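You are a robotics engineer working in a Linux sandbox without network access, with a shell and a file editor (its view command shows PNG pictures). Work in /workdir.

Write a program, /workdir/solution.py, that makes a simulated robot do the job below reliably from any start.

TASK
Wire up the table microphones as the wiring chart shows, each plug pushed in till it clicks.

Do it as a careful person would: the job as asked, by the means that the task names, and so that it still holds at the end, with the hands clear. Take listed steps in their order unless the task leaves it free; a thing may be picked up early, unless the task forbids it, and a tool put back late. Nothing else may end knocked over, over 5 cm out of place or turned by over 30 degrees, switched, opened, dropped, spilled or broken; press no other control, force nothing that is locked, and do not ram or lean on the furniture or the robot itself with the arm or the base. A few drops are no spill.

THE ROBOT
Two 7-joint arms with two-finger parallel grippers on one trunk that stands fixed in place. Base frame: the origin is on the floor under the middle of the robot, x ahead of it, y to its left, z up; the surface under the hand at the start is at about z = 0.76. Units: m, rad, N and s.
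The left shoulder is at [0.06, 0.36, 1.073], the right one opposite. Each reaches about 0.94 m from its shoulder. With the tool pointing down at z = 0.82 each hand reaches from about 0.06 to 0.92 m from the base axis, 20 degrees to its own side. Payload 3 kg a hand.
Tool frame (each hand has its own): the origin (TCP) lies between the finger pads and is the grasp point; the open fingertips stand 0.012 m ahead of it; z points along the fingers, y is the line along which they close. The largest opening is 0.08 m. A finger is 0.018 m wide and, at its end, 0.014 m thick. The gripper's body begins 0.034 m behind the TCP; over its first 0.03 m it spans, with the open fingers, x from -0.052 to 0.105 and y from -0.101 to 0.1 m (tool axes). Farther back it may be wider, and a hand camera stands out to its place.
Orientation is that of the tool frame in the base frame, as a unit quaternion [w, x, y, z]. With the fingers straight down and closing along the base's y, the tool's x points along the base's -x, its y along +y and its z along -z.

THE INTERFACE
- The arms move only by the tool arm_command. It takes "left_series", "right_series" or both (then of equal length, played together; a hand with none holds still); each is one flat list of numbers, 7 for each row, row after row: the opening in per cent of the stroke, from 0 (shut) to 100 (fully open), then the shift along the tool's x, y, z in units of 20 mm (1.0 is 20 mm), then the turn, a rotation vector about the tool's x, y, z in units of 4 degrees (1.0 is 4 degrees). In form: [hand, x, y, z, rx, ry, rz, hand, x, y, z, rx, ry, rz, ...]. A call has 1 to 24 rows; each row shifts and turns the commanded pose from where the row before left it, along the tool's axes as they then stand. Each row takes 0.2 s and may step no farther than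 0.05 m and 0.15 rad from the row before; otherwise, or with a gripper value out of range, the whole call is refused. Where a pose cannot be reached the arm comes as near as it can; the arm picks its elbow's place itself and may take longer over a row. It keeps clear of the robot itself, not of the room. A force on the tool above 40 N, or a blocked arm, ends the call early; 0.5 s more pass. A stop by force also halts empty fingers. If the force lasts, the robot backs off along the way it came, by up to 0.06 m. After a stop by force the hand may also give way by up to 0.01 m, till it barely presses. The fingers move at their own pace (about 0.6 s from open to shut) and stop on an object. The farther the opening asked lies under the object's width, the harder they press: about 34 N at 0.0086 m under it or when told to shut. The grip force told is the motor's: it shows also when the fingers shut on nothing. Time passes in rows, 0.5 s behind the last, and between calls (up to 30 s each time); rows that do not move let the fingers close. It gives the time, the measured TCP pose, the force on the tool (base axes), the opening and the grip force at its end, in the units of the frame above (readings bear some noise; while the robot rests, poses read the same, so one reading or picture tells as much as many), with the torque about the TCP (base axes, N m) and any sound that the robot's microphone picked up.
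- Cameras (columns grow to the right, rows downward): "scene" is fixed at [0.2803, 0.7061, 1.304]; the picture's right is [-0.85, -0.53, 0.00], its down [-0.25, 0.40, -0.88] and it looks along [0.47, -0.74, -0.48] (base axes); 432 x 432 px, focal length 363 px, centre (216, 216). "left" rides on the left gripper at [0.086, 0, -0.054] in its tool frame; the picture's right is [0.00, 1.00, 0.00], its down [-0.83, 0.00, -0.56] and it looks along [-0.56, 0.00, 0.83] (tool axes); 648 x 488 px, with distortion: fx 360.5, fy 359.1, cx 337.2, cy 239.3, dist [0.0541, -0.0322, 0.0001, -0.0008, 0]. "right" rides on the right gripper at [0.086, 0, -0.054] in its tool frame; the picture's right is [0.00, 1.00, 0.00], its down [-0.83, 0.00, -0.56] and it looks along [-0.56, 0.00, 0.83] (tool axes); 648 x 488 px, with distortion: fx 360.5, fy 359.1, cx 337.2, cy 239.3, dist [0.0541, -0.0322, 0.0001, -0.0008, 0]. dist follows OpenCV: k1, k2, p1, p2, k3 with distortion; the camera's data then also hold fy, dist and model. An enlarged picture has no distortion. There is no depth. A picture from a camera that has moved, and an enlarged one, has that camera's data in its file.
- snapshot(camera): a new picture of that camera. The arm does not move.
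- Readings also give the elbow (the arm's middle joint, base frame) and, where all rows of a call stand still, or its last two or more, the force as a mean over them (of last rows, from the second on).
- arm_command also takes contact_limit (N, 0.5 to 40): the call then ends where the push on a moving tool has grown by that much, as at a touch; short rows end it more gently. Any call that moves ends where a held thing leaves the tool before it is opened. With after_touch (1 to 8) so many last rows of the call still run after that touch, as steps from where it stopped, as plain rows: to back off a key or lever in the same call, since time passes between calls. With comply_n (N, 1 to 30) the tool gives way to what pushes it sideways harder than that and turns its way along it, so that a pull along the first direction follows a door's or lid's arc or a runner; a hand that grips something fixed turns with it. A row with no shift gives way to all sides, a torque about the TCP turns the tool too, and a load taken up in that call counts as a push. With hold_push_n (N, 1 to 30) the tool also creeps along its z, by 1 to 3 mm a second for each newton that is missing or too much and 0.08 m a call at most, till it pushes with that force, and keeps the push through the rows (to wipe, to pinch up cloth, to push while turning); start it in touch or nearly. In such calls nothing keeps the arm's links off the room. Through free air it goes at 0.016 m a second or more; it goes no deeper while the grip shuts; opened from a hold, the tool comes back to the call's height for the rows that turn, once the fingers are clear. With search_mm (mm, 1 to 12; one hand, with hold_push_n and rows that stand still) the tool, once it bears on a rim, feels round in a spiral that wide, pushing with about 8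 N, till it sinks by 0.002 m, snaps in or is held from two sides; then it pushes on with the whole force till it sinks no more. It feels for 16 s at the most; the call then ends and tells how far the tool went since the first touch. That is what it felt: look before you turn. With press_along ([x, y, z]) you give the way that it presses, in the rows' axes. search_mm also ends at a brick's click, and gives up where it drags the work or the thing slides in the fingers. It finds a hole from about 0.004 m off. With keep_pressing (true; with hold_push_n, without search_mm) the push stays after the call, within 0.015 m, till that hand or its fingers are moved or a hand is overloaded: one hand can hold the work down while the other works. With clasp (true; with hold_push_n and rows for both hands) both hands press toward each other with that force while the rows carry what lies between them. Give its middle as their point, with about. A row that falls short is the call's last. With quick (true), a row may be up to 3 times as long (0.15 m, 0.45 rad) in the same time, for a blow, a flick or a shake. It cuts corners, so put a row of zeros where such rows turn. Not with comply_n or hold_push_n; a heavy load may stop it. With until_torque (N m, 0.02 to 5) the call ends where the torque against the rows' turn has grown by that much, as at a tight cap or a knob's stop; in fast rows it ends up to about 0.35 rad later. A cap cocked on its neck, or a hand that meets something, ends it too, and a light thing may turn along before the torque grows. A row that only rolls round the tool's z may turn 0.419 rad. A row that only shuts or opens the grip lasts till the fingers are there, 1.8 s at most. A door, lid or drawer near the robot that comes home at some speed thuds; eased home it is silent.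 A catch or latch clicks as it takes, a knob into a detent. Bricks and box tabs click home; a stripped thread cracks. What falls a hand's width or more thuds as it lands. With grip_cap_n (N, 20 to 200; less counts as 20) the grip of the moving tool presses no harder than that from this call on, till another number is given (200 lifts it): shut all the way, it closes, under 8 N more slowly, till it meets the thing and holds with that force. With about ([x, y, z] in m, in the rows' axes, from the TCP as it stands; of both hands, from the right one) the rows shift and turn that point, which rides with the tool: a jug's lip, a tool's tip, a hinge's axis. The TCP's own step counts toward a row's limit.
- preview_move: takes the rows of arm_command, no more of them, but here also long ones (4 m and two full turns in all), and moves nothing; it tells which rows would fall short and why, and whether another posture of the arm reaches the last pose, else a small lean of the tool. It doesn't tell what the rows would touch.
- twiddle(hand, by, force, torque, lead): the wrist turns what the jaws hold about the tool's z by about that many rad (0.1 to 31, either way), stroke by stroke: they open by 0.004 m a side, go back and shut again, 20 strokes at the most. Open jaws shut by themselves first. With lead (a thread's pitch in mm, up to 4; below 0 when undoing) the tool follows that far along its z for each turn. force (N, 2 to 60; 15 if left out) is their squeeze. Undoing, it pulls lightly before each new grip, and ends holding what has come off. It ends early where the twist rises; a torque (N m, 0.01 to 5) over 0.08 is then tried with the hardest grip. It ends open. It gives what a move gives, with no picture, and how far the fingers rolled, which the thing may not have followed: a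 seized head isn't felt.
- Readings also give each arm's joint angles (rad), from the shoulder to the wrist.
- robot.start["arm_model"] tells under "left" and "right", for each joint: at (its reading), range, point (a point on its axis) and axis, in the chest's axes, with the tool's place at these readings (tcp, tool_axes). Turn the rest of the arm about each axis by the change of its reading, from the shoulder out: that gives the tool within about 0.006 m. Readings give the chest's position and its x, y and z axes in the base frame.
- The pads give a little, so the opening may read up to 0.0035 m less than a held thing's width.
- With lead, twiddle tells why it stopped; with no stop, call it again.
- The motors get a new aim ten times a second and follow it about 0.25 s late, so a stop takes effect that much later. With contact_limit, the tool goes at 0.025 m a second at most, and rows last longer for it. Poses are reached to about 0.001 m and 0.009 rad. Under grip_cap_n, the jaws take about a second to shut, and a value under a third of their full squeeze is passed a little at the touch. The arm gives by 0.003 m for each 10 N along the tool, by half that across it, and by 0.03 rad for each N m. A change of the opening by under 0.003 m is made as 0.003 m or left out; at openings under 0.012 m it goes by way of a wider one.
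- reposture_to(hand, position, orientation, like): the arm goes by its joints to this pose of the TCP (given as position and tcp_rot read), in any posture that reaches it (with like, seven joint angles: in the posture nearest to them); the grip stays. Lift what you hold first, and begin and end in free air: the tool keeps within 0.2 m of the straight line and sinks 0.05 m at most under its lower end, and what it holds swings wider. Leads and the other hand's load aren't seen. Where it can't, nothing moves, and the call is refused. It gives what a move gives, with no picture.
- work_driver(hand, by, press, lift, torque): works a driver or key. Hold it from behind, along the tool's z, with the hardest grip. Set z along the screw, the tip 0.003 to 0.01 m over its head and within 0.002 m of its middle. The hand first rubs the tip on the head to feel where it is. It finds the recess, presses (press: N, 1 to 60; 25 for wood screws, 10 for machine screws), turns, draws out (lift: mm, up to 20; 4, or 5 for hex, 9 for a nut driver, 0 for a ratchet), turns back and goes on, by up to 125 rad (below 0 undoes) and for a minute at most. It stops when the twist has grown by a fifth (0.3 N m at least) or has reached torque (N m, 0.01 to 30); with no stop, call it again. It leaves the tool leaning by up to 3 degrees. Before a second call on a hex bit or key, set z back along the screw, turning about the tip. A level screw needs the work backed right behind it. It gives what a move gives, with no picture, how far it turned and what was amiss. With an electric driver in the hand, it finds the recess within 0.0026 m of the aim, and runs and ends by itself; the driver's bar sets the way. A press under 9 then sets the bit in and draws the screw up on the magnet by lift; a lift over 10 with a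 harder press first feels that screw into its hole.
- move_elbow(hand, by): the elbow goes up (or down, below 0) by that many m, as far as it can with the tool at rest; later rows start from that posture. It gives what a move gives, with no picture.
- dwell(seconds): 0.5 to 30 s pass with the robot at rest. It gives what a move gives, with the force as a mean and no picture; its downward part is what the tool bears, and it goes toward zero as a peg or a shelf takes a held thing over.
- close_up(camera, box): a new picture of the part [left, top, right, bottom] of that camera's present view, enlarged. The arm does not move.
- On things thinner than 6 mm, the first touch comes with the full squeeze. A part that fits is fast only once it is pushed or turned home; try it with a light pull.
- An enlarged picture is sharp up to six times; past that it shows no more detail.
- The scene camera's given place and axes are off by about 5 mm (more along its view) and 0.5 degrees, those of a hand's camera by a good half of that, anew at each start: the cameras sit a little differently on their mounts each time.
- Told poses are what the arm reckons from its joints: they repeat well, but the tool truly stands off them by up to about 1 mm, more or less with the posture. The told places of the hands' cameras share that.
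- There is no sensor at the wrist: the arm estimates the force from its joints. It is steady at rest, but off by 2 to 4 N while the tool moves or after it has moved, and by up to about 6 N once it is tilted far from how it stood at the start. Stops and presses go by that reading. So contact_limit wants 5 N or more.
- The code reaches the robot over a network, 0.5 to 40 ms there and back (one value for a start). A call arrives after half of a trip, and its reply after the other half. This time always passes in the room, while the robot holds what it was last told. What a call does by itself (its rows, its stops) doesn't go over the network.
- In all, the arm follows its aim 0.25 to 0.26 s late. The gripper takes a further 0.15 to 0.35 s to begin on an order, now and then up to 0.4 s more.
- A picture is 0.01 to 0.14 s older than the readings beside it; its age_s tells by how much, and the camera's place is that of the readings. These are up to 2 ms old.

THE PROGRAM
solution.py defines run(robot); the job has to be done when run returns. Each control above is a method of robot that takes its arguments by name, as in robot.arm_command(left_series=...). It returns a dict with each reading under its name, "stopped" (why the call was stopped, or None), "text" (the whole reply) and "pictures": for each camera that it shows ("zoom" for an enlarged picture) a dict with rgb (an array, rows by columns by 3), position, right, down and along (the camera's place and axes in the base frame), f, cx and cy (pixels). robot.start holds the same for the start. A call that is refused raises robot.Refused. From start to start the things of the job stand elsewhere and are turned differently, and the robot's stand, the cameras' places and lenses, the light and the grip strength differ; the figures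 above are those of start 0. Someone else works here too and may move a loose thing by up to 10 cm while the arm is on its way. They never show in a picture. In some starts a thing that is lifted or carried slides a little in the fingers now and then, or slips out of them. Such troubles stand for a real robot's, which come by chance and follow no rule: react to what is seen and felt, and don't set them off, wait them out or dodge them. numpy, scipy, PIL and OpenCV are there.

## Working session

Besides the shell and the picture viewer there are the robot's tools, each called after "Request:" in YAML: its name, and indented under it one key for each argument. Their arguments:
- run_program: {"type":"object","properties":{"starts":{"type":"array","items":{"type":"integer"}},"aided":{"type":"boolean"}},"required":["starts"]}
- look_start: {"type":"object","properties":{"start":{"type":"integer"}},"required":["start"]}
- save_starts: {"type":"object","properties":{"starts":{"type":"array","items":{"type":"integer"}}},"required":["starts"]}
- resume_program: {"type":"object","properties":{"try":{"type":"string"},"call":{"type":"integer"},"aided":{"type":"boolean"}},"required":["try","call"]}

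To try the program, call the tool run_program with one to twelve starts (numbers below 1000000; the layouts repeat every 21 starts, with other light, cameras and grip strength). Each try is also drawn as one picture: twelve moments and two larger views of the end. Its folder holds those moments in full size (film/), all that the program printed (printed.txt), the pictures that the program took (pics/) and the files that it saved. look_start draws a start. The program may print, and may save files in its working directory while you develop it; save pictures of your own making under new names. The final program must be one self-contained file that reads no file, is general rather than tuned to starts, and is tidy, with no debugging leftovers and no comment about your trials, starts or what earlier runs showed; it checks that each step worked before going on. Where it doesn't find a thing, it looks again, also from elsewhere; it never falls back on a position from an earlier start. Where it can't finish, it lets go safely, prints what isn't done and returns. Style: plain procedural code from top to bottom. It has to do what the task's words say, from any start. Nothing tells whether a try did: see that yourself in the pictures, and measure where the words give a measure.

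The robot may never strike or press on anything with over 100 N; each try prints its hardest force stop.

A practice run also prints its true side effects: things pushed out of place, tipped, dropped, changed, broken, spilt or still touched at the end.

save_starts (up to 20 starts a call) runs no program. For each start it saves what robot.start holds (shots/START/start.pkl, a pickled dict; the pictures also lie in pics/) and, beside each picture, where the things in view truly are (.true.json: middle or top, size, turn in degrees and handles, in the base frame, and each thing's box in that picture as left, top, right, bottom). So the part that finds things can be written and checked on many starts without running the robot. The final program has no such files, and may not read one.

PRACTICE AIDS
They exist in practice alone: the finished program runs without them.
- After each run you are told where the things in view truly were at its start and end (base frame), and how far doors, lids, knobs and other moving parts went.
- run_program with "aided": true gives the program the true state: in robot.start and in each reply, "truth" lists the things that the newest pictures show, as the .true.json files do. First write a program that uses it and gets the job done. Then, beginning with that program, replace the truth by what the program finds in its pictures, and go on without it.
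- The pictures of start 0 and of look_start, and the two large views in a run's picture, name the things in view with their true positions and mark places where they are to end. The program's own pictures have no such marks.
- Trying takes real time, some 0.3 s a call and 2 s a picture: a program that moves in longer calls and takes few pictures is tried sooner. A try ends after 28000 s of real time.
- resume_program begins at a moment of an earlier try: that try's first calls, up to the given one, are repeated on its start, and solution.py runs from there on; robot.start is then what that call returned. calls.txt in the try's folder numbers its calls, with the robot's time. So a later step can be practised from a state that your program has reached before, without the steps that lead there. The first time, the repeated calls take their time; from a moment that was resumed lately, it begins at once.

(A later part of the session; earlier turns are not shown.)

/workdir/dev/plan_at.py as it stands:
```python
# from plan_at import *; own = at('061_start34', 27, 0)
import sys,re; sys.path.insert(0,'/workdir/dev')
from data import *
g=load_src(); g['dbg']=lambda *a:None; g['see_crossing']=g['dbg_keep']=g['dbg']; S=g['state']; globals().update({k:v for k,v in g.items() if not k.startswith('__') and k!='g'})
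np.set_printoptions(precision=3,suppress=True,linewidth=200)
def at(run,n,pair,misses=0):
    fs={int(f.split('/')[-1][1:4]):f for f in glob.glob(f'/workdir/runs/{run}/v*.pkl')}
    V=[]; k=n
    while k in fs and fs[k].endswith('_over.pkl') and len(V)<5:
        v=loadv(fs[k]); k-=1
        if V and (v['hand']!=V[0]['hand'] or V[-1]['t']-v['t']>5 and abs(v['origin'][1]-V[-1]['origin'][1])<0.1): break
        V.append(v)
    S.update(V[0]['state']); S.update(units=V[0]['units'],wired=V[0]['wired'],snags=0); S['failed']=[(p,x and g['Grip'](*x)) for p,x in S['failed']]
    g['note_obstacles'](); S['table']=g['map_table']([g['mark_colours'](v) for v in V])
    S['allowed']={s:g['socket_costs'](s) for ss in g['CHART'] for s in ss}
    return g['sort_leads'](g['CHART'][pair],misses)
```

Request:
run_program:
  starts: [212,219,222,224,226,227,228,229,230]
  aided: false

```text
start 212: the program ran to its end; ended at 1029 s after 682 calls; force stops 4, the hardest at 43 N; side effects: none; picture: runs/071_start212/film.png
truly, at the start (base frame, m): red audio lead middle [0.627, -0.005, 0.763]; red audio plug middle [0.613, 0.16, 0.766], turned 5.0 degrees; red audio plug middle [0.64, -0.169, 0.766], turned -175.0 degrees; white usb lead middle [0.654, 0.076, 0.763]; white usb plug middle [0.662, 0.239, 0.766], turned -3.0 degrees; white usb plug middle [0.646, -0.086, 0.766], turned 177.0 degrees; blue network lead middle [0.699, 0.061, 0.763]; blue network plug middle [0.701, 0.225, 0.766], turned -1.0 degrees; blue network plug middle [0.698, -0.103, 0.766], turned 179.0 degrees; blue network lead middle [0.664, -0.37, 0.764]; blue network plug middle [0.722, -0.216, 0.766], turned -20.0 degrees; blue network plug middle [0.607, -0.524, 0.767],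 turned 160.0 degrees; blue network lead middle [0.628, -0.4, 0.763]; blue network plug middle [0.602, -0.238, 0.766], turned 9.0 degrees; blue network plug middle [0.654, -0.562, 0.766], turned -171.0 degrees; blue network lead middle [0.763, -0.452, 0.763]
truly, at the end (base frame, m): red audio lead middle [0.667, 0.129, 0.802]; red audio plug middle [0.757, 0.122, 0.84], turned -81.0 degrees; red audio plug middle [0.749, 0.173, 0.784], turned -81.0 degrees; white usb lead middle [0.679, 0.037, 0.804]; white usb plug middle [0.767, 0.034, 0.84], turned -83.0 degrees; white usb plug middle [0.76, 0.079, 0.784], turned -81.0 degrees; blue network lead middle [0.692, -0.051, 0.772]; blue network plug middle [0.773, -0.004, 0.784], turned -84.0 degrees; blue network plug middle [0.789, -0.084, 0.784], turned -89.0 degrees; blue network lead middle [0.706, -0.513, 0.773]; blue network plug middle [0.784, -0.464, 0.784], turned -92.0 degrees; blue network lead middle [0.703, -0.348, 0.773]; blue network plug middle [0.799, -0.308, 0.784], turned -87.0 degrees; blue network plug middle [0.784, -0.402, 0.784], turned -88.0 degrees; blue network lead middle [0.705, -0.194, 0.773]; blue network plug middle [0.79, -0.147, 0.784], turned -92.0 degrees
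All leads are plugged in.

start 219: the program ran to its end; ended at 1128 s after 697 calls; force stops 2, the hardest at 42 N; side effects: none; picture: runs/071_start219/film.png
truly, at the start (base frame, m): red audio lead middle [0.668, -0.048, 0.765]; red audio plug middle [0.625, 0.112, 0.766], turned 13.0 degrees; red audio plug middle [0.697, -0.21, 0.766], turned -178.0 degrees; white usb lead middle [0.7, 0.06, 0.763]; white usb plug middle [0.645, 0.213, 0.766], turned 20.0 degrees; white usb plug middle [0.755, -0.093, 0.766], turned -160.0 degrees; blue network lead middle [0.671, 0.009, 0.764]; blue network plug middle [0.696, 0.171, 0.767], turned -8.0 degrees; blue network plug middle [0.646, -0.154, 0.766], turned 174.0 degrees; blue network lead middle [0.606, -0.403, 0.763]; blue network plug middle [0.6, -0.238, 0.766], turned 2.0 degrees; blue network plug middle [0.612, -0.567, 0.766], turned -178.0 degrees; blue network lead middle [0.746, -0.366, 0.763]; blue network plug middle [0.751, -0.202, 0.766], turned -2.0 degrees; blue network plug middle [0.741, -0.531, 0.766], turned 178.0 degrees; blue network lead middle [0.731, -0.436, 0.765]
truly, at the end (base frame, m): red audio lead middle [0.724, 0.215, 0.802]; red audio plug middle [0.81, 0.189, 0.84], turned -95.0 degrees; red audio plug middle [0.815, 0.241, 0.784], turned -95.0 degrees; white usb lead middle [0.715, 0.123, 0.804]; white usb plug middle [0.8, 0.101, 0.84], turned -96.0 degrees; white usb plug middle [0.804, 0.146, 0.784], turned -93.0 degrees; blue network lead middle [0.722, -0.009, 0.774]; blue network plug middle [0.797, -0.033, 0.784], turned -89.0 degrees; blue network plug middle [0.798, 0.061, 0.784], turned -93.0 degrees; blue network lead middle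 [0.71, -0.303, 0.773]; blue network plug middle [0.792, -0.256, 0.784], turned -93.0 degrees; blue network plug middle [0.803, -0.353, 0.784], turned -84.0 degrees; blue network lead middle [0.708, -0.137, 0.773]; blue network plug middle [0.799, -0.097, 0.784], turned -91.0 degrees; blue network plug middle [0.793, -0.193, 0.784], turned -89.0 degrees; blue network lead middle [0.705, -0.452, 0.773]
All leads are plugged in.

start 222: the program ran to its end; ended at 931 s after 613 calls; force stops 2, the hardest at 57 N; side effects: none; picture: runs/071_start222/film.png
truly, at the start (base frame, m): red audio lead middle [0.622, 0.242, 0.763]; red audio plug middle [0.649, 0.404, 0.766], turned -21.0 degrees; red audio plug middle [0.621, 0.078, 0.766], turned 177.0 degrees; white usb lead middle [0.656, 0.179, 0.763]; white usb plug middle [0.665, 0.342, 0.766], turned -5.0 degrees; white usb plug middle [0.655, 0.016, 0.766], turned -180.0 degrees; blue network lead middle [0.726, 0.277, 0.763]; blue network plug middle [0.698, 0.439, 0.766], turned 10.0 degrees; blue network plug middle [0.754, 0.115, 0.766], turned -170.0 degrees; blue network lead middle [0.599, -0.274, 0.763]; blue network plug middle [0.613, -0.111, 0.766], turned -5.0 degrees; blue network plug middle [0.584, -0.438, 0.766], turned 175.0 degrees; blue network lead middle [0.724, -0.146, 0.763]; blue network plug middle [0.698, 0.015, 0.766], turned 4.0 degrees; blue network plug middle [0.757, -0.306, 0.766], turned -170.0 degrees; blue network lead middle [0.72, -0.22, 0.764]
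truly, at the end (base frame, m): red audio lead middle [0.68, 0.343, 0.8]; red audio plug middle [0.77, 0.339, 0.84], turned -79.0 degrees; red audio plug middle [0.761, 0.39, 0.784], turned -80.0 degrees; white usb lead middle [0.696, 0.252, 0.804]; white usb plug middle [0.783, 0.251, 0.84], turned -81.0 degrees; white usb plug middle [0.775, 0.296, 0.784], turned -80.0 degrees; blue network lead middle [0.702, 0.155, 0.773]; blue network plug middle [0.791, 0.214, 0.784], turned -82.0 degrees; blue network plug middle [0.788, 0.116, 0.784], turned -87.0 degrees; blue network lead middle [0.722, -0.148, 0.773]; blue network plug middle [0.794, -0.099, 0.784], turned -91.0 degrees; blue network plug middle [0.826, -0.197, 0.784], turned -90.0 degrees; blue network lead middle [0.707, 0.017, 0.775]; blue network plug middle [0.792, -0.035, 0.784], turned -90.0 degrees; blue network plug middle [0.788, 0.052, 0.784], turned -90.0 degrees; blue network lead middle [0.73, -0.299, 0.773]
All leads are plugged in.

start 224: the program ran to its end; ended at 1028 s after 672 calls; force stops 1, the hardest at 50 N; side effects: none; picture: runs/071_start224/film.png
truly, at the start (base frame, m): red audio lead middle [0.634, 0.023, 0.763]; red audio plug middle [0.599, 0.185, 0.766], turned 12.0 degrees; red audio plug middle [0.669, -0.138, 0.766], turned -168.0 degrees; white usb lead middle [0.757, 0.248, 0.763]; white usb plug middle [0.743, 0.41, 0.766], turned 5.0 degrees; white usb plug middle [0.77, 0.086, 0.766], turned -175.0 degrees; blue network lead middle [0.722, 0.008, 0.763]; blue network plug middle [0.713, 0.172, 0.766], turned 3.0 degrees; blue network plug middle [0.73, -0.156, 0.766], turned -177.0 degrees; blue network lead middle [0.629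, -0.285, 0.763]; blue network plug middle [0.63, -0.12, 0.766], turned 0.0 degrees; blue network plug middle [0.629, -0.449, 0.766], turned 180.0 degrees; blue network lead middle [0.689, -0.388, 0.765]; blue network plug middle [0.736, -0.231, 0.766], turned -17.0 degrees; blue network plug middle [0.649, -0.548, 0.766], turned 167.0 degrees; blue network lead middle [0.685, -0.377, 0.763]
truly, at the end (base frame, m): red audio lead middle [0.708, 0.257, 0.802]; red audio plug middle [0.797, 0.241, 0.84], turned -87.0 degrees; red audio plug middle [0.795, 0.293, 0.784], turned -87.0 degrees; white usb lead middle [0.713, 0.164, 0.803]; white usb plug middle [0.8, 0.153, 0.84], turned -88.0 degrees; white usb plug middle [0.797, 0.198, 0.784], turned -86.0 degrees; blue network lead middle [0.727, 0.036, 0.774]; blue network plug middle [0.792, 0.017, 0.784], turned -90.0 degrees; blue network plug middle [0.803, 0.113, 0.784], turned -87.0 degrees; blue network lead middle [0.723, -0.122, 0.774]; blue network plug middle [0.804, -0.148, 0.784], turned -91.0 degrees; blue network plug middle [0.793, -0.048, 0.784], turned -90.0 degrees; blue network lead middle [0.701, -0.385, 0.773]; blue network plug middle [0.814, -0.363, 0.784], turned -89.0 degrees; blue network plug middle [0.756, -0.442, 0.785], turned -91.0 degrees; blue network lead middle [0.718, -0.254, 0.773]
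All leads are plugged in.

start 226: the program ran to its end; ended at 1057 s after 658 calls; force stops 1, the hardest at 40 N; side effects: none; picture: runs/071_start226/film.png
truly, at the start (base frame, m): red audio lead middle [0.672, 0.164, 0.763]; red audio plug middle [0.666, 0.329, 0.766], turned 3.0 degrees; red audio plug middle [0.676, -0.001, 0.766], turned -179.0 degrees; white usb lead middle [0.705, 0.244, 0.763]; white usb plug middle [0.656, 0.399, 0.766], turned 15.0 degrees; white usb plug middle [0.76, 0.091, 0.766], turned -163.0 degrees; blue network lead middle [0.709, 0.201, 0.765]; blue network plug middle [0.703, 0.364, 0.766], turned 6.0 degrees; blue network plug middle [0.711, 0.037, 0.766], turned -176.0 degrees; blue network lead middle [0.599, -0.262, 0.763]; blue network plug middle [0.601, -0.097, 0.766], turned -1.0 degrees; blue network plug middle [0.597, -0.426, 0.766], turned 179.0 degrees; blue network lead middle [0.748, -0.212, 0.764]; blue network plug middle [0.778, -0.05, 0.766], turned -8.0 degrees; blue network plug middle [0.709, -0.372, 0.767], turned 166.0 degrees; blue network lead middle [0.722, -0.308, 0.763]
truly, at the end (base frame, m): red audio lead middle [0.661, 0.353, 0.802]; red audio plug middle [0.751, 0.34, 0.84], turned -86.0 degrees; red audio plug middle [0.747, 0.392, 0.784], turned -86.0 degrees; white usb lead middle [0.668, 0.26, 0.803]; white usb plug middle [0.755, 0.251, 0.84], turned -86.0 degrees; white usb plug middle [0.751, 0.296, 0.784], turned -85.0 degrees; blue network lead middle [0.688, 0.15, 0.773]; blue network plug middle [0.759, 0.213, 0.784], turned -87.0 degrees; blue network plug middle [0.791, 0.116, 0.784], turned -88.0 degrees; blue network lead middle [0.71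, -0.306, 0.773]; blue network plug middle [0.789, -0.264, 0.784], turned -88.0 degrees; blue network plug middle [0.809, -0.355, 0.784], turned -98.0 degrees; blue network lead middle [0.712, 0.01, 0.773]; blue network plug middle [0.791, 0.053, 0.784], turned -92.0 degrees; blue network plug middle [0.811, -0.037, 0.784], turned -88.0 degrees; blue network lead middle [0.711, -0.142, 0.773]
All leads are plugged in.

start 227: the program ran to its end; ended at 975 s after 670 calls; force stops 3, the hardest at 46 N; side effects: none; picture: runs/071_start227/film.png
truly, at the start (base frame, m): red audio lead middle [0.581, 0.177, 0.764]; red audio plug middle [0.571, 0.339, 0.767], turned 10.0 degrees; red audio plug middle [0.578, 0.013, 0.766], turned -177.0 degrees; white usb lead middle [0.601, 0.295, 0.764]; white usb plug middle [0.61, 0.455, 0.766], turned -7.0 degrees; white usb plug middle [0.643, 0.146, 0.767], turned -147.0 degrees; blue network lead middle [0.718, 0.165, 0.763]; blue network plug middle [0.686, 0.327, 0.766], turned 11.0 degrees; blue network plug middle [0.749, 0.004, 0.766], turned -169.0 degrees; blue network lead middle [0.586, -0.268, 0.763]; blue network plug middle [0.577, -0.103, 0.766], turned 3.0 degrees; blue network plug middle [0.594, -0.432, 0.766], turned -177.0 degrees; blue network lead middle [0.66, -0.185, 0.763]; blue network plug middle [0.651, -0.021, 0.766], turned 3.0 degrees; blue network plug middle [0.668, -0.349, 0.766], turned -177.0 degrees; blue network lead middle [0.721, -0.307, 0.763]
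truly, at the end (base frame, m): red audio lead middle [0.648, 0.328, 0.801]; red audio plug middle [0.738, 0.324, 0.84], turned -79.0 degrees; red audio plug middle [0.729, 0.375, 0.784], turned -79.0 degrees; white usb lead middle [0.665, 0.241, 0.802]; white usb plug middle [0.753, 0.237, 0.84], turned -80.0 degrees; white usb plug middle [0.745, 0.281, 0.784], turned -79.0 degrees; blue network lead middle [0.686, 0.142, 0.773]; blue network plug middle [0.762, 0.199, 0.784], turned -81.0 degrees; blue network plug middle [0.785, 0.121, 0.784], turned -88.0 degrees; blue network lead middle [0.692, -0.301, 0.773]; blue network plug middle [0.783, -0.258, 0.784], turned -95.0 degrees; blue network plug middle [0.776, -0.36, 0.784], turned -87.0 degrees; blue network lead middle [0.694, 0.018, 0.773]; blue network plug middle [0.785, 0.058, 0.784], turned -91.0 degrees; blue network plug middle [0.779, -0.035, 0.784], turned -89.0 degrees; blue network lead middle [0.694, -0.141, 0.773]
All leads are plugged in.

start 228: the program ran to its end; ended at 1134 s after 722 calls; force stops 1, the hardest at 40 N; side effects: none; picture: runs/071_start228/film.png
truly, at the start (base frame, m): red audio lead middle [0.597, 0.113, 0.763]; red audio plug middle [0.613, 0.278, 0.766], turned -5.0 degrees; red audio plug middle [0.582, -0.051, 0.766], turned 175.0 degrees; white usb lead middle [0.658, 0.212, 0.763]; white usb plug middle [0.669, 0.374, 0.766], turned -4.0 degrees; white usb plug middle [0.646, 0.05, 0.766], turned 176.0 degrees; blue network lead middle [0.706, 0.147, 0.763]; blue network plug middle [0.728, 0.31, 0.766], turned -8.0 degrees; blue network plug middle [0.684, -0.016, 0.766], turned 172.0 degrees; blue network lead middle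 [0.642, -0.274, 0.763]; blue network plug middle [0.674, -0.113, 0.766], turned -11.0 degrees; blue network plug middle [0.61, -0.435, 0.766], turned 169.0 degrees; blue network lead middle [0.755, -0.25, 0.763]; blue network plug middle [0.756, -0.085, 0.766], turned -2.0 degrees; blue network plug middle [0.769, -0.414, 0.766], turned -170.0 degrees; blue network lead middle [0.731, -0.354, 0.763]
truly, at the end (base frame, m): red audio lead middle [0.676, 0.252, 0.801]; red audio plug middle [0.765, 0.236, 0.84], turned -87.0 degrees; red audio plug middle [0.762, 0.288, 0.784], turned -87.0 degrees; white usb lead middle [0.68, 0.16, 0.804]; white usb plug middle [0.767, 0.147, 0.84], turned -89.0 degrees; white usb plug middle [0.765, 0.192, 0.784], turned -86.0 degrees; blue network lead middle [0.692, 0.057, 0.773]; blue network plug middle [0.771, 0.108, 0.784], turned -88.0 degrees; blue network plug middle [0.79, 0.016, 0.784], turned -88.0 degrees; blue network lead middle [0.713, -0.414, 0.773]; blue network plug middle [0.799, -0.37, 0.784], turned -90.0 degrees; blue network plug middle [0.802, -0.468, 0.784], turned -89.0 degrees; blue network lead middle [0.717, -0.106, 0.773]; blue network plug middle [0.79, -0.047, 0.784], turned -92.0 degrees; blue network plug middle [0.788, -0.142, 0.784], turned -86.0 degrees; blue network lead middle [0.706, -0.255, 0.773]
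All leads are plugged in.

start 229: the program ran to its end; ended at 1098 s after 681 calls; force stops 4, the hardest at 77 N; side effects: none; picture: runs/071_start229/film.png
truly, at the start (base frame, m): red audio lead middle [0.612, 0.135, 0.763]; red audio plug middle [0.632, 0.299, 0.766], turned -7.0 degrees; red audio plug middle [0.591, -0.029, 0.766], turned 173.0 degrees; white usb lead middle [0.67, 0.193, 0.763]; white usb plug middle [0.693, 0.354, 0.766], turned -8.0 degrees; white usb plug middle [0.648, 0.032, 0.766], turned 172.0 degrees; blue network lead middle [0.725, 0.173, 0.763]; blue network plug middle [0.734, 0.337, 0.766], turned -3.0 degrees; blue network plug middle [0.715, 0.009, 0.766], turned 177.0 degrees; blue network lead middle [0.595, -0.311, 0.763]; blue network plug middle [0.581, -0.147, 0.766], turned 5.0 degrees; blue network plug middle [0.608, -0.475, 0.766], turned -175.0 degrees; blue network lead middle [0.756, -0.373, 0.763]; blue network plug middle [0.733, -0.21, 0.766], turned 8.0 degrees; blue network plug middle [0.779, -0.536, 0.766], turned -172.0 degrees; blue network lead middle [0.714, -0.312, 0.763]
truly, at the end (base frame, m): red audio lead middle [0.705, 0.232, 0.802]; red audio plug middle [0.795, 0.226, 0.84], turned -82.0 degrees; red audio plug middle [0.787, 0.277, 0.784], turned -81.0 degrees; white usb lead middle [0.717, 0.141, 0.803]; white usb plug middle [0.805, 0.138, 0.84], turned -83.0 degrees; white usb plug middle [0.798, 0.182, 0.784], turned -80.0 degrees; blue network lead middle [0.705, 0.053, 0.773]; blue network plug middle [0.812, 0.1, 0.784], turned -84.0 degrees; blue network plug middle [0.772, 0.01, 0.784], turned -84.0 degrees; blue network lead middle [0.729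, -0.399, 0.773]; blue network plug middle [0.8, -0.356, 0.784], turned -90.0 degrees; blue network plug middle [0.835, -0.443, 0.784], turned -97.0 degrees; blue network lead middle [0.706, -0.246, 0.773]; blue network plug middle [0.791, -0.205, 0.784], turned -92.0 degrees; blue network plug middle [0.797, -0.294, 0.784], turned -85.0 degrees; blue network lead middle [0.71, -0.127, 0.773]
All leads are plugged in.

start 230: the program ran to its end; ended at 1044 s after 677 calls; force stops 1, the hardest at 40 N; side effects: none; picture: runs/071_start230/film.png
truly, at the start (base frame, m): red audio lead middle [0.61, 0.317, 0.763]; red audio plug middle [0.606, 0.482, 0.766], turned 1.0 degrees; red audio plug middle [0.614, 0.152, 0.766], turned -179.0 degrees; white usb lead middle [0.652, 0.215, 0.763]; white usb plug middle [0.66, 0.377, 0.766], turned -3.0 degrees; white usb plug middle [0.644, 0.053, 0.766], turned 177.0 degrees; blue network lead middle [0.713, 0.13, 0.763]; blue network plug middle [0.677, 0.29, 0.766], turned 13.0 degrees; blue network plug middle [0.75, -0.031, 0.766], turned -167.0 degrees; blue network lead middle [0.601, -0.245, 0.763]; blue network plug middle [0.603, -0.081, 0.766], turned -1.0 degrees; blue network plug middle [0.599, -0.41, 0.766], turned 179.0 degrees; blue network lead middle [0.704, -0.184, 0.763]; blue network plug middle [0.652, -0.028, 0.766], turned 18.0 degrees; blue network plug middle [0.755, -0.34, 0.766], turned -162.0 degrees; blue network lead middle [0.71, -0.284, 0.764]
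truly, at the end (base frame, m): red audio lead middle [0.66, 0.335, 0.802]; red audio plug middle [0.749, 0.324, 0.84], turned -85.0 degrees; red audio plug middle [0.745, 0.375, 0.784], turned -85.0 degrees; white usb lead middle [0.669, 0.245, 0.804]; white usb plug middle [0.751, 0.28, 0.784], turned -84.0 degrees; white usb plug middle [0.755, 0.235, 0.84], turned -86.0 degrees; blue network lead middle [0.69, 0.139, 0.773]; blue network plug middle [0.761, 0.196, 0.784], turned -86.0 degrees; blue network plug middle [0.793, 0.116, 0.784], turned -88.0 degrees; blue network lead middle [0.707, -0.139, 0.773]; blue network plug middle [0.792, -0.096, 0.784], turned -95.0 degrees; blue network plug middle [0.797, -0.196, 0.784], turned -89.0 degrees; blue network lead middle [0.704, 0.014, 0.773]; blue network plug middle [0.792, 0.052, 0.784], turned -90.0 degrees; blue network plug middle [0.795, -0.033, 0.784], turned -91.0 degrees; blue network lead middle [0.722, -0.3, 0.773]
All leads are plugged in.
```

```bash
cd /workdir && md5sum solution.py && cat dev/ends2.py && python3 dev/ends2.py '071_*' 0.55; python3 dev/moved.py '071_*'; for d in runs/071_*; do echo $d; cat $d/printed.txt; done; python3 -c "
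from PIL import Image; print(Image.open('v/a.png').size)"
```

```text
c9e916e9b98906247d2e8cf689442583  solution.py
# ends2.py RUNGLOB scale : the program's four last pictures of each run
import sys,glob,json; sys.path.insert(0,'/workdir/dev')
from off import *
import numpy as np, cv2
ims=[]
for d in sorted(glob.glob('/workdir/runs/'+sys.argv[1])):
    fs=sorted((f for f in glob.glob(d+'/pics/*.png') if f.endswith(('_left.png','_right.png'))),key=lambda f:int(f.split('/')[-1].split('_')[0]))
    fs=[(f,json.load(open(f[:-3]+'json'))['position']) for f in fs]
    print(d.split('/')[-1],len(fs),fs[-1][0].split('/')[-1],np.round([p[1] for _,p in fs[-4:]],2))
    for f,p in sorted(fs[-4:],key=lambda a:-a[1][1]):
        im=np.ascontiguousarray(cv2.imread(f)[::-1,::-1,::-1][60:330]); cv2.putText(im,d.split('start')[-1],(4,260),0,1,(0,255,0),2); ims.append(im)
sheet(ims,4,scale=float(sys.argv[2]))
071_start212 126 731_right.png [ 0.26 -0.   -0.25 -0.52]
071_start219 128 742_right.png [ 0.26  0.   -0.25 -0.52]
071_start222 111 660_right.png [ 0.26 -0.   -0.25 -0.52]
071_start224 127 719_right.png [ 0.26 -0.   -0.25 -0.52]
071_start226 125 704_right.png [ 0.26 -0.   -0.25 -0.52]
071_start227 122 721_right.png [ 0.26  0.   -0.25 -0.52]
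071_start228 135 772_right.png [ 0.26  0.   -0.25 -0.52]
071_start229 119 728_right.png [ 0.26  0.   -0.25 -0.52]
071_start230 125 727_right.png [ 0.26  0.   -0.25 -0.52]
212 most shift 6 mm (seat 3 IN), most turn 6 deg (recorder IN), worst fit 0.43; start headings [8, 0, 3, 1, 1]
219 most shift 14 mm (seat 1 OUT), most turn 12 deg (recorder IN), worst fit 0.43; start headings [-5, 0, -1, 4, 5]
222 most shift 13 mm (recorder IN), most turn 11 deg (recorder IN), worst fit 0.49; start headings [10, 0, 1, -3, 1]
224 most shift 7 mm (recorder IN), most turn 12 deg (recorder IN), worst fit 0.43; start headings [2, -1, -2, 0, -2]
226 most shift 6 mm (seat 1 OUT), most turn 7 deg (recorder IN), worst fit 0.43; start headings [4, 0, 0, 4, -9]
227 most shift 14 mm (seat 2 OUT), most turn 10 deg (recorder IN), worst fit 0.44; start headings [11, 0, -3, -2, 1]
228 most shift 18 mm (control REC), most turn 11 deg (recorder IN), worst fit 0.46; start headings [6, 1, 2, 2, -1]
229 most shift 14 mm (control LINE), most turn 9 deg (recorder IN), worst fit 0.44; start headings [9, 3, 0, 3, -9]
230 most shift 5 mm (seat 1 IN), most turn 10 deg (recorder IN), worst fit 0.46; start headings [5, 0, -3, -2, -7]
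runs/071_start212
All leads are plugged in.
runs/071_start219
All leads are plugged in.
runs/071_start222
All leads are plugged in.
runs/071_start224
All leads are plugged in.
runs/071_start226
All leads are plugged in.
runs/071_start227
All leads are plugged in.
runs/071_start228
All leads are plugged in.
runs/071_start229
All leads are plugged in.
runs/071_start230
All leads are plugged in.
(1426, 1336)
```

View /workdir/v/a.png

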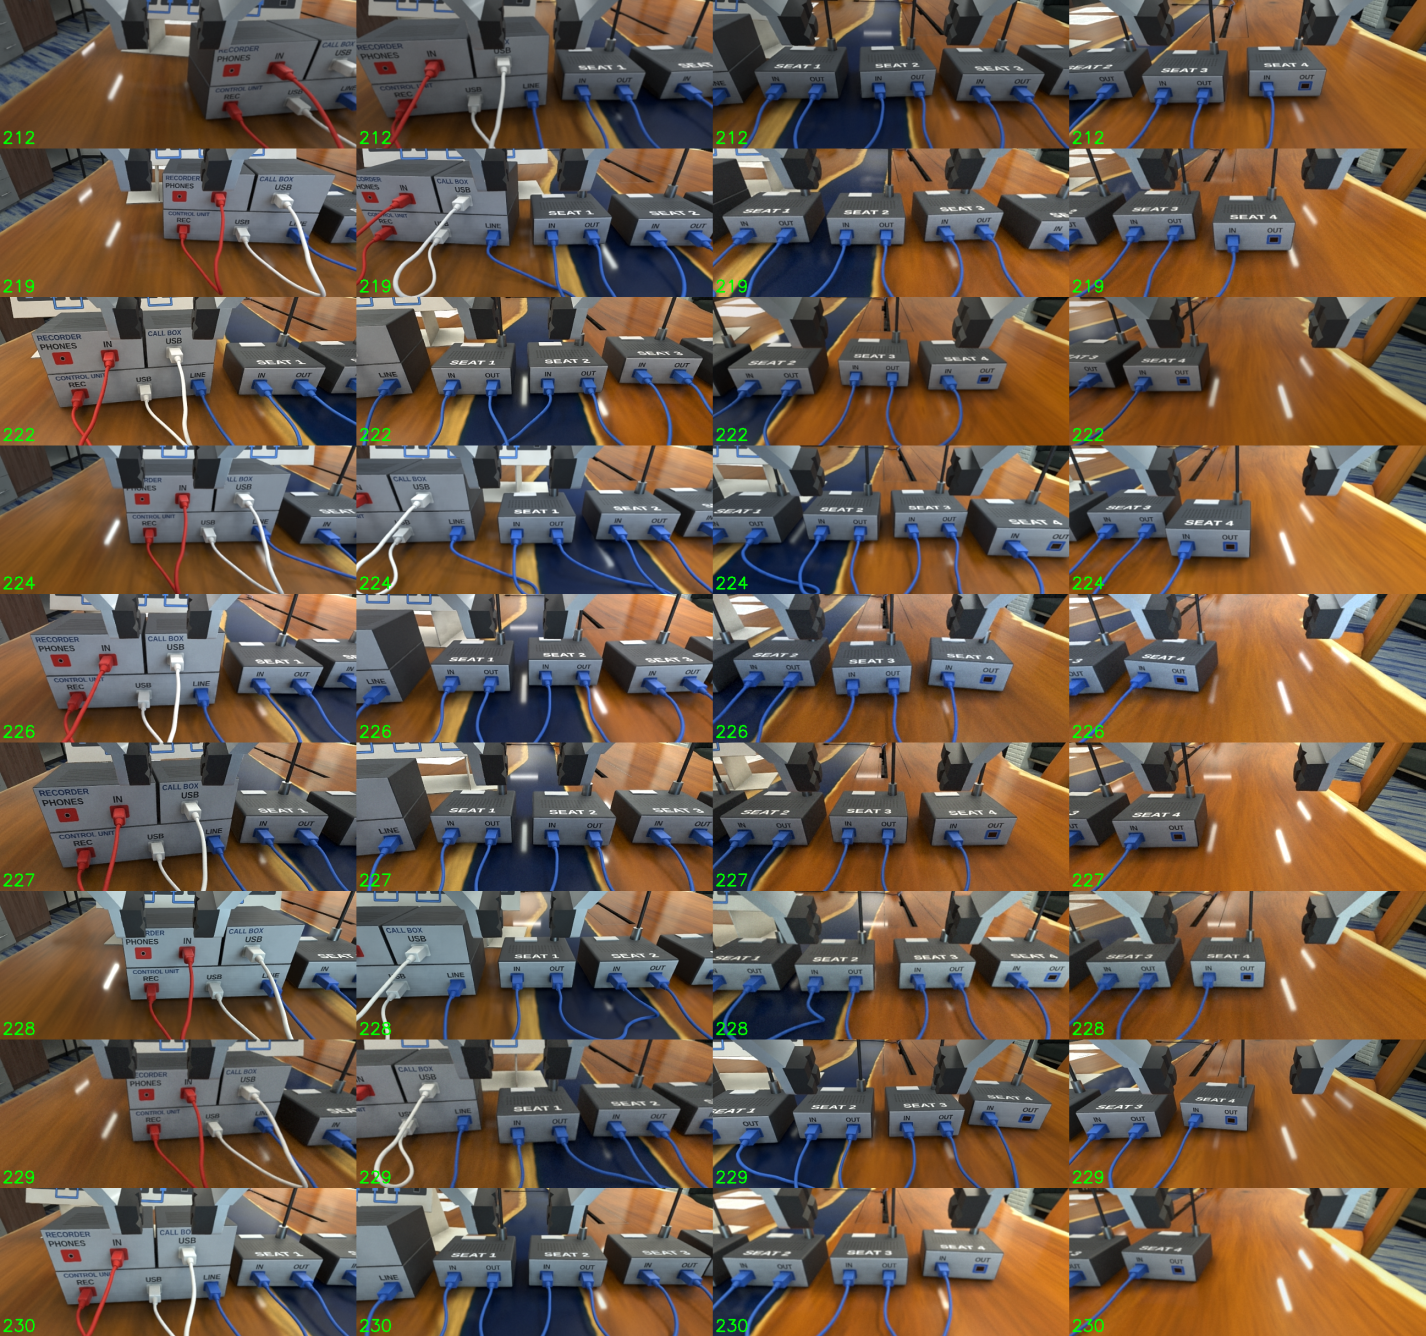

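```bash
cd /workdir && grep -n -i "chart" solution.py; grep -n -A28 "^def wiring_steps" solution.py; sed -n '/^def run/,$p' solution.py; ls runs/071_start229 ; grep -i -c "thud" runs/07[01]_*/calls.txt; head -5 runs/071_start229/calls.txt | cut -c1-250
```

```text
3:The hand cameras find the sockets and map the leads.  For each pair of sockets on the chart, other leads are
1265:CHART = [('control LINE', 'seat 1 IN'), ('seat 1 OUT', 'seat 2 IN'), ('seat 2 OUT', 'seat 3 IN'),
1299:    loops = [loop_corners(pair) for pair in CHART if all(socket in state['wired'] for socket in pair)]
1534:    index = CHART.index(lead['pair'])
1535:    earlier = [pair for pair in CHART[:index] if len(wired_of(pair)) < 2]
1537:    lane = LANES[0] + 0.05 * sum(hand_for(pair) == hand_for(lead['pair']) for pair in CHART[index + 1:])
1700:    others = [other for other in CHART[::-1]
1725:        state['allowed'] = {socket: socket_costs(socket) for sockets in CHART for socket in sockets}
1743:                                            for lower, _ in CHART[:CHART.index(pair)])
1758:    sockets, shown = [socket for pair in CHART for socket in pair], set()
1761:            for pair in CHART:
1589:def wiring_steps(lead, pair):
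1590-    """The ways to plug in one of a lead's plugs and, where none is easy, to move or rake it to a better place first."""
1591-    steps, ends, extra = [], (lead['plugs'], lead['plugs'][::-1]), 3 + state['moves']
1592-    for plug, other in ends:
1593-        cost, *how = cheapest_plugging(plug, other, pair)
1594-        steps.append((cost + 6 * ('socket' in other and lead['margin'] < 3), plug_up, plug, other, *how))
1595-    if extra + 1 < min(step[0] for step in steps):
1596-        if wired_of(pair):
1597-            cost, *how = best_spot(*ends[1], pair)
1598-            steps.append((extra + cost, move_plug, ends[1][0], *how))
1599-        else:
1600-            cost, *how = best_lane(lead, lambda plugs: 0, 1)
1601-            steps.append((extra + cost, move_lead, *how))
1602-        for plug, other in ends[bool(wired_of(pair)):]:
1603-            cost, *stroke = best_stroke(lead, plug, other, pair)
1604-            steps.append((extra + cost + 3 * (not wired_of(pair)), rake, *stroke))
1605-    return [step for step in steps if step[0] < np.inf]
1606-
1607-
1608-# ---------------------------------------------------------------- the job
1609-
1610-def note_wired(socket):
1611-    state['wired'].append(socket)
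1612-    state['latched'][socket] = state['clicked']
1613-    note_obstacles()
1614-
1615-
1616-def put_down(held, plug):
1617-    if still_holds(held):
def run(robot):
    start(robot)
    sockets, shown = [socket for pair in CHART for socket in pair], set()
    try:
        for last in (False, False, True) if survey_units() else ():
            for pair in CHART:
                if last or not bars_a_socket(pair):
                    wire(pair)
            squeeze_unlatched()
            shown = check_sockets()
            if len(state['wired']) == len(sockets) or state['snags'] > 2:
                break
    except robot.Refused as refusal:
        print('A move was refused:', refusal)
        if state['held']:
            lay_down(state['held'])
    for hand in SIDE:
        park(hand)
    missing = [socket for socket in sockets
               if not (socket in state['wired'] and socket in shown and state['latched'][socket])]
    if missing:
        print('Not both heard to click and seen in place:', ', '.join(missing))
    else:
        print('All leads are plugged in.')
calls.txt
film
film.png
pics
printed.txt
solution.py
runs/070_start210/calls.txt:0
runs/070_start211/calls.txt:0
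runs/070_start213/calls.txt:0
runs/070_start214/calls.txt:0
runs/070_start215/calls.txt:0
runs/070_start216/calls.txt:0
runs/070_start217/calls.txt:0
runs/070_start218/calls.txt:0
runs/070_start220/calls.txt:0
runs/070_start221/calls.txt:0
runs/070_start223/calls.txt:0
runs/070_start225/calls.txt:0
runs/071_start212/calls.txt:0
runs/071_start219/calls.txt:0
runs/071_start222/calls.txt:0
runs/071_start224/calls.txt:0
runs/071_start226/calls.txt:0
runs/071_start227/calls.txt:0
runs/071_start228/calls.txt:0
runs/071_start229/calls.txt:0
runs/071_start230/calls.txt:0
1 1.6 s arm_command
2 3.8 s arm_command
3 3.8 s snapshot
4 5.9 s arm_command
5 5.9 s snapshot
```

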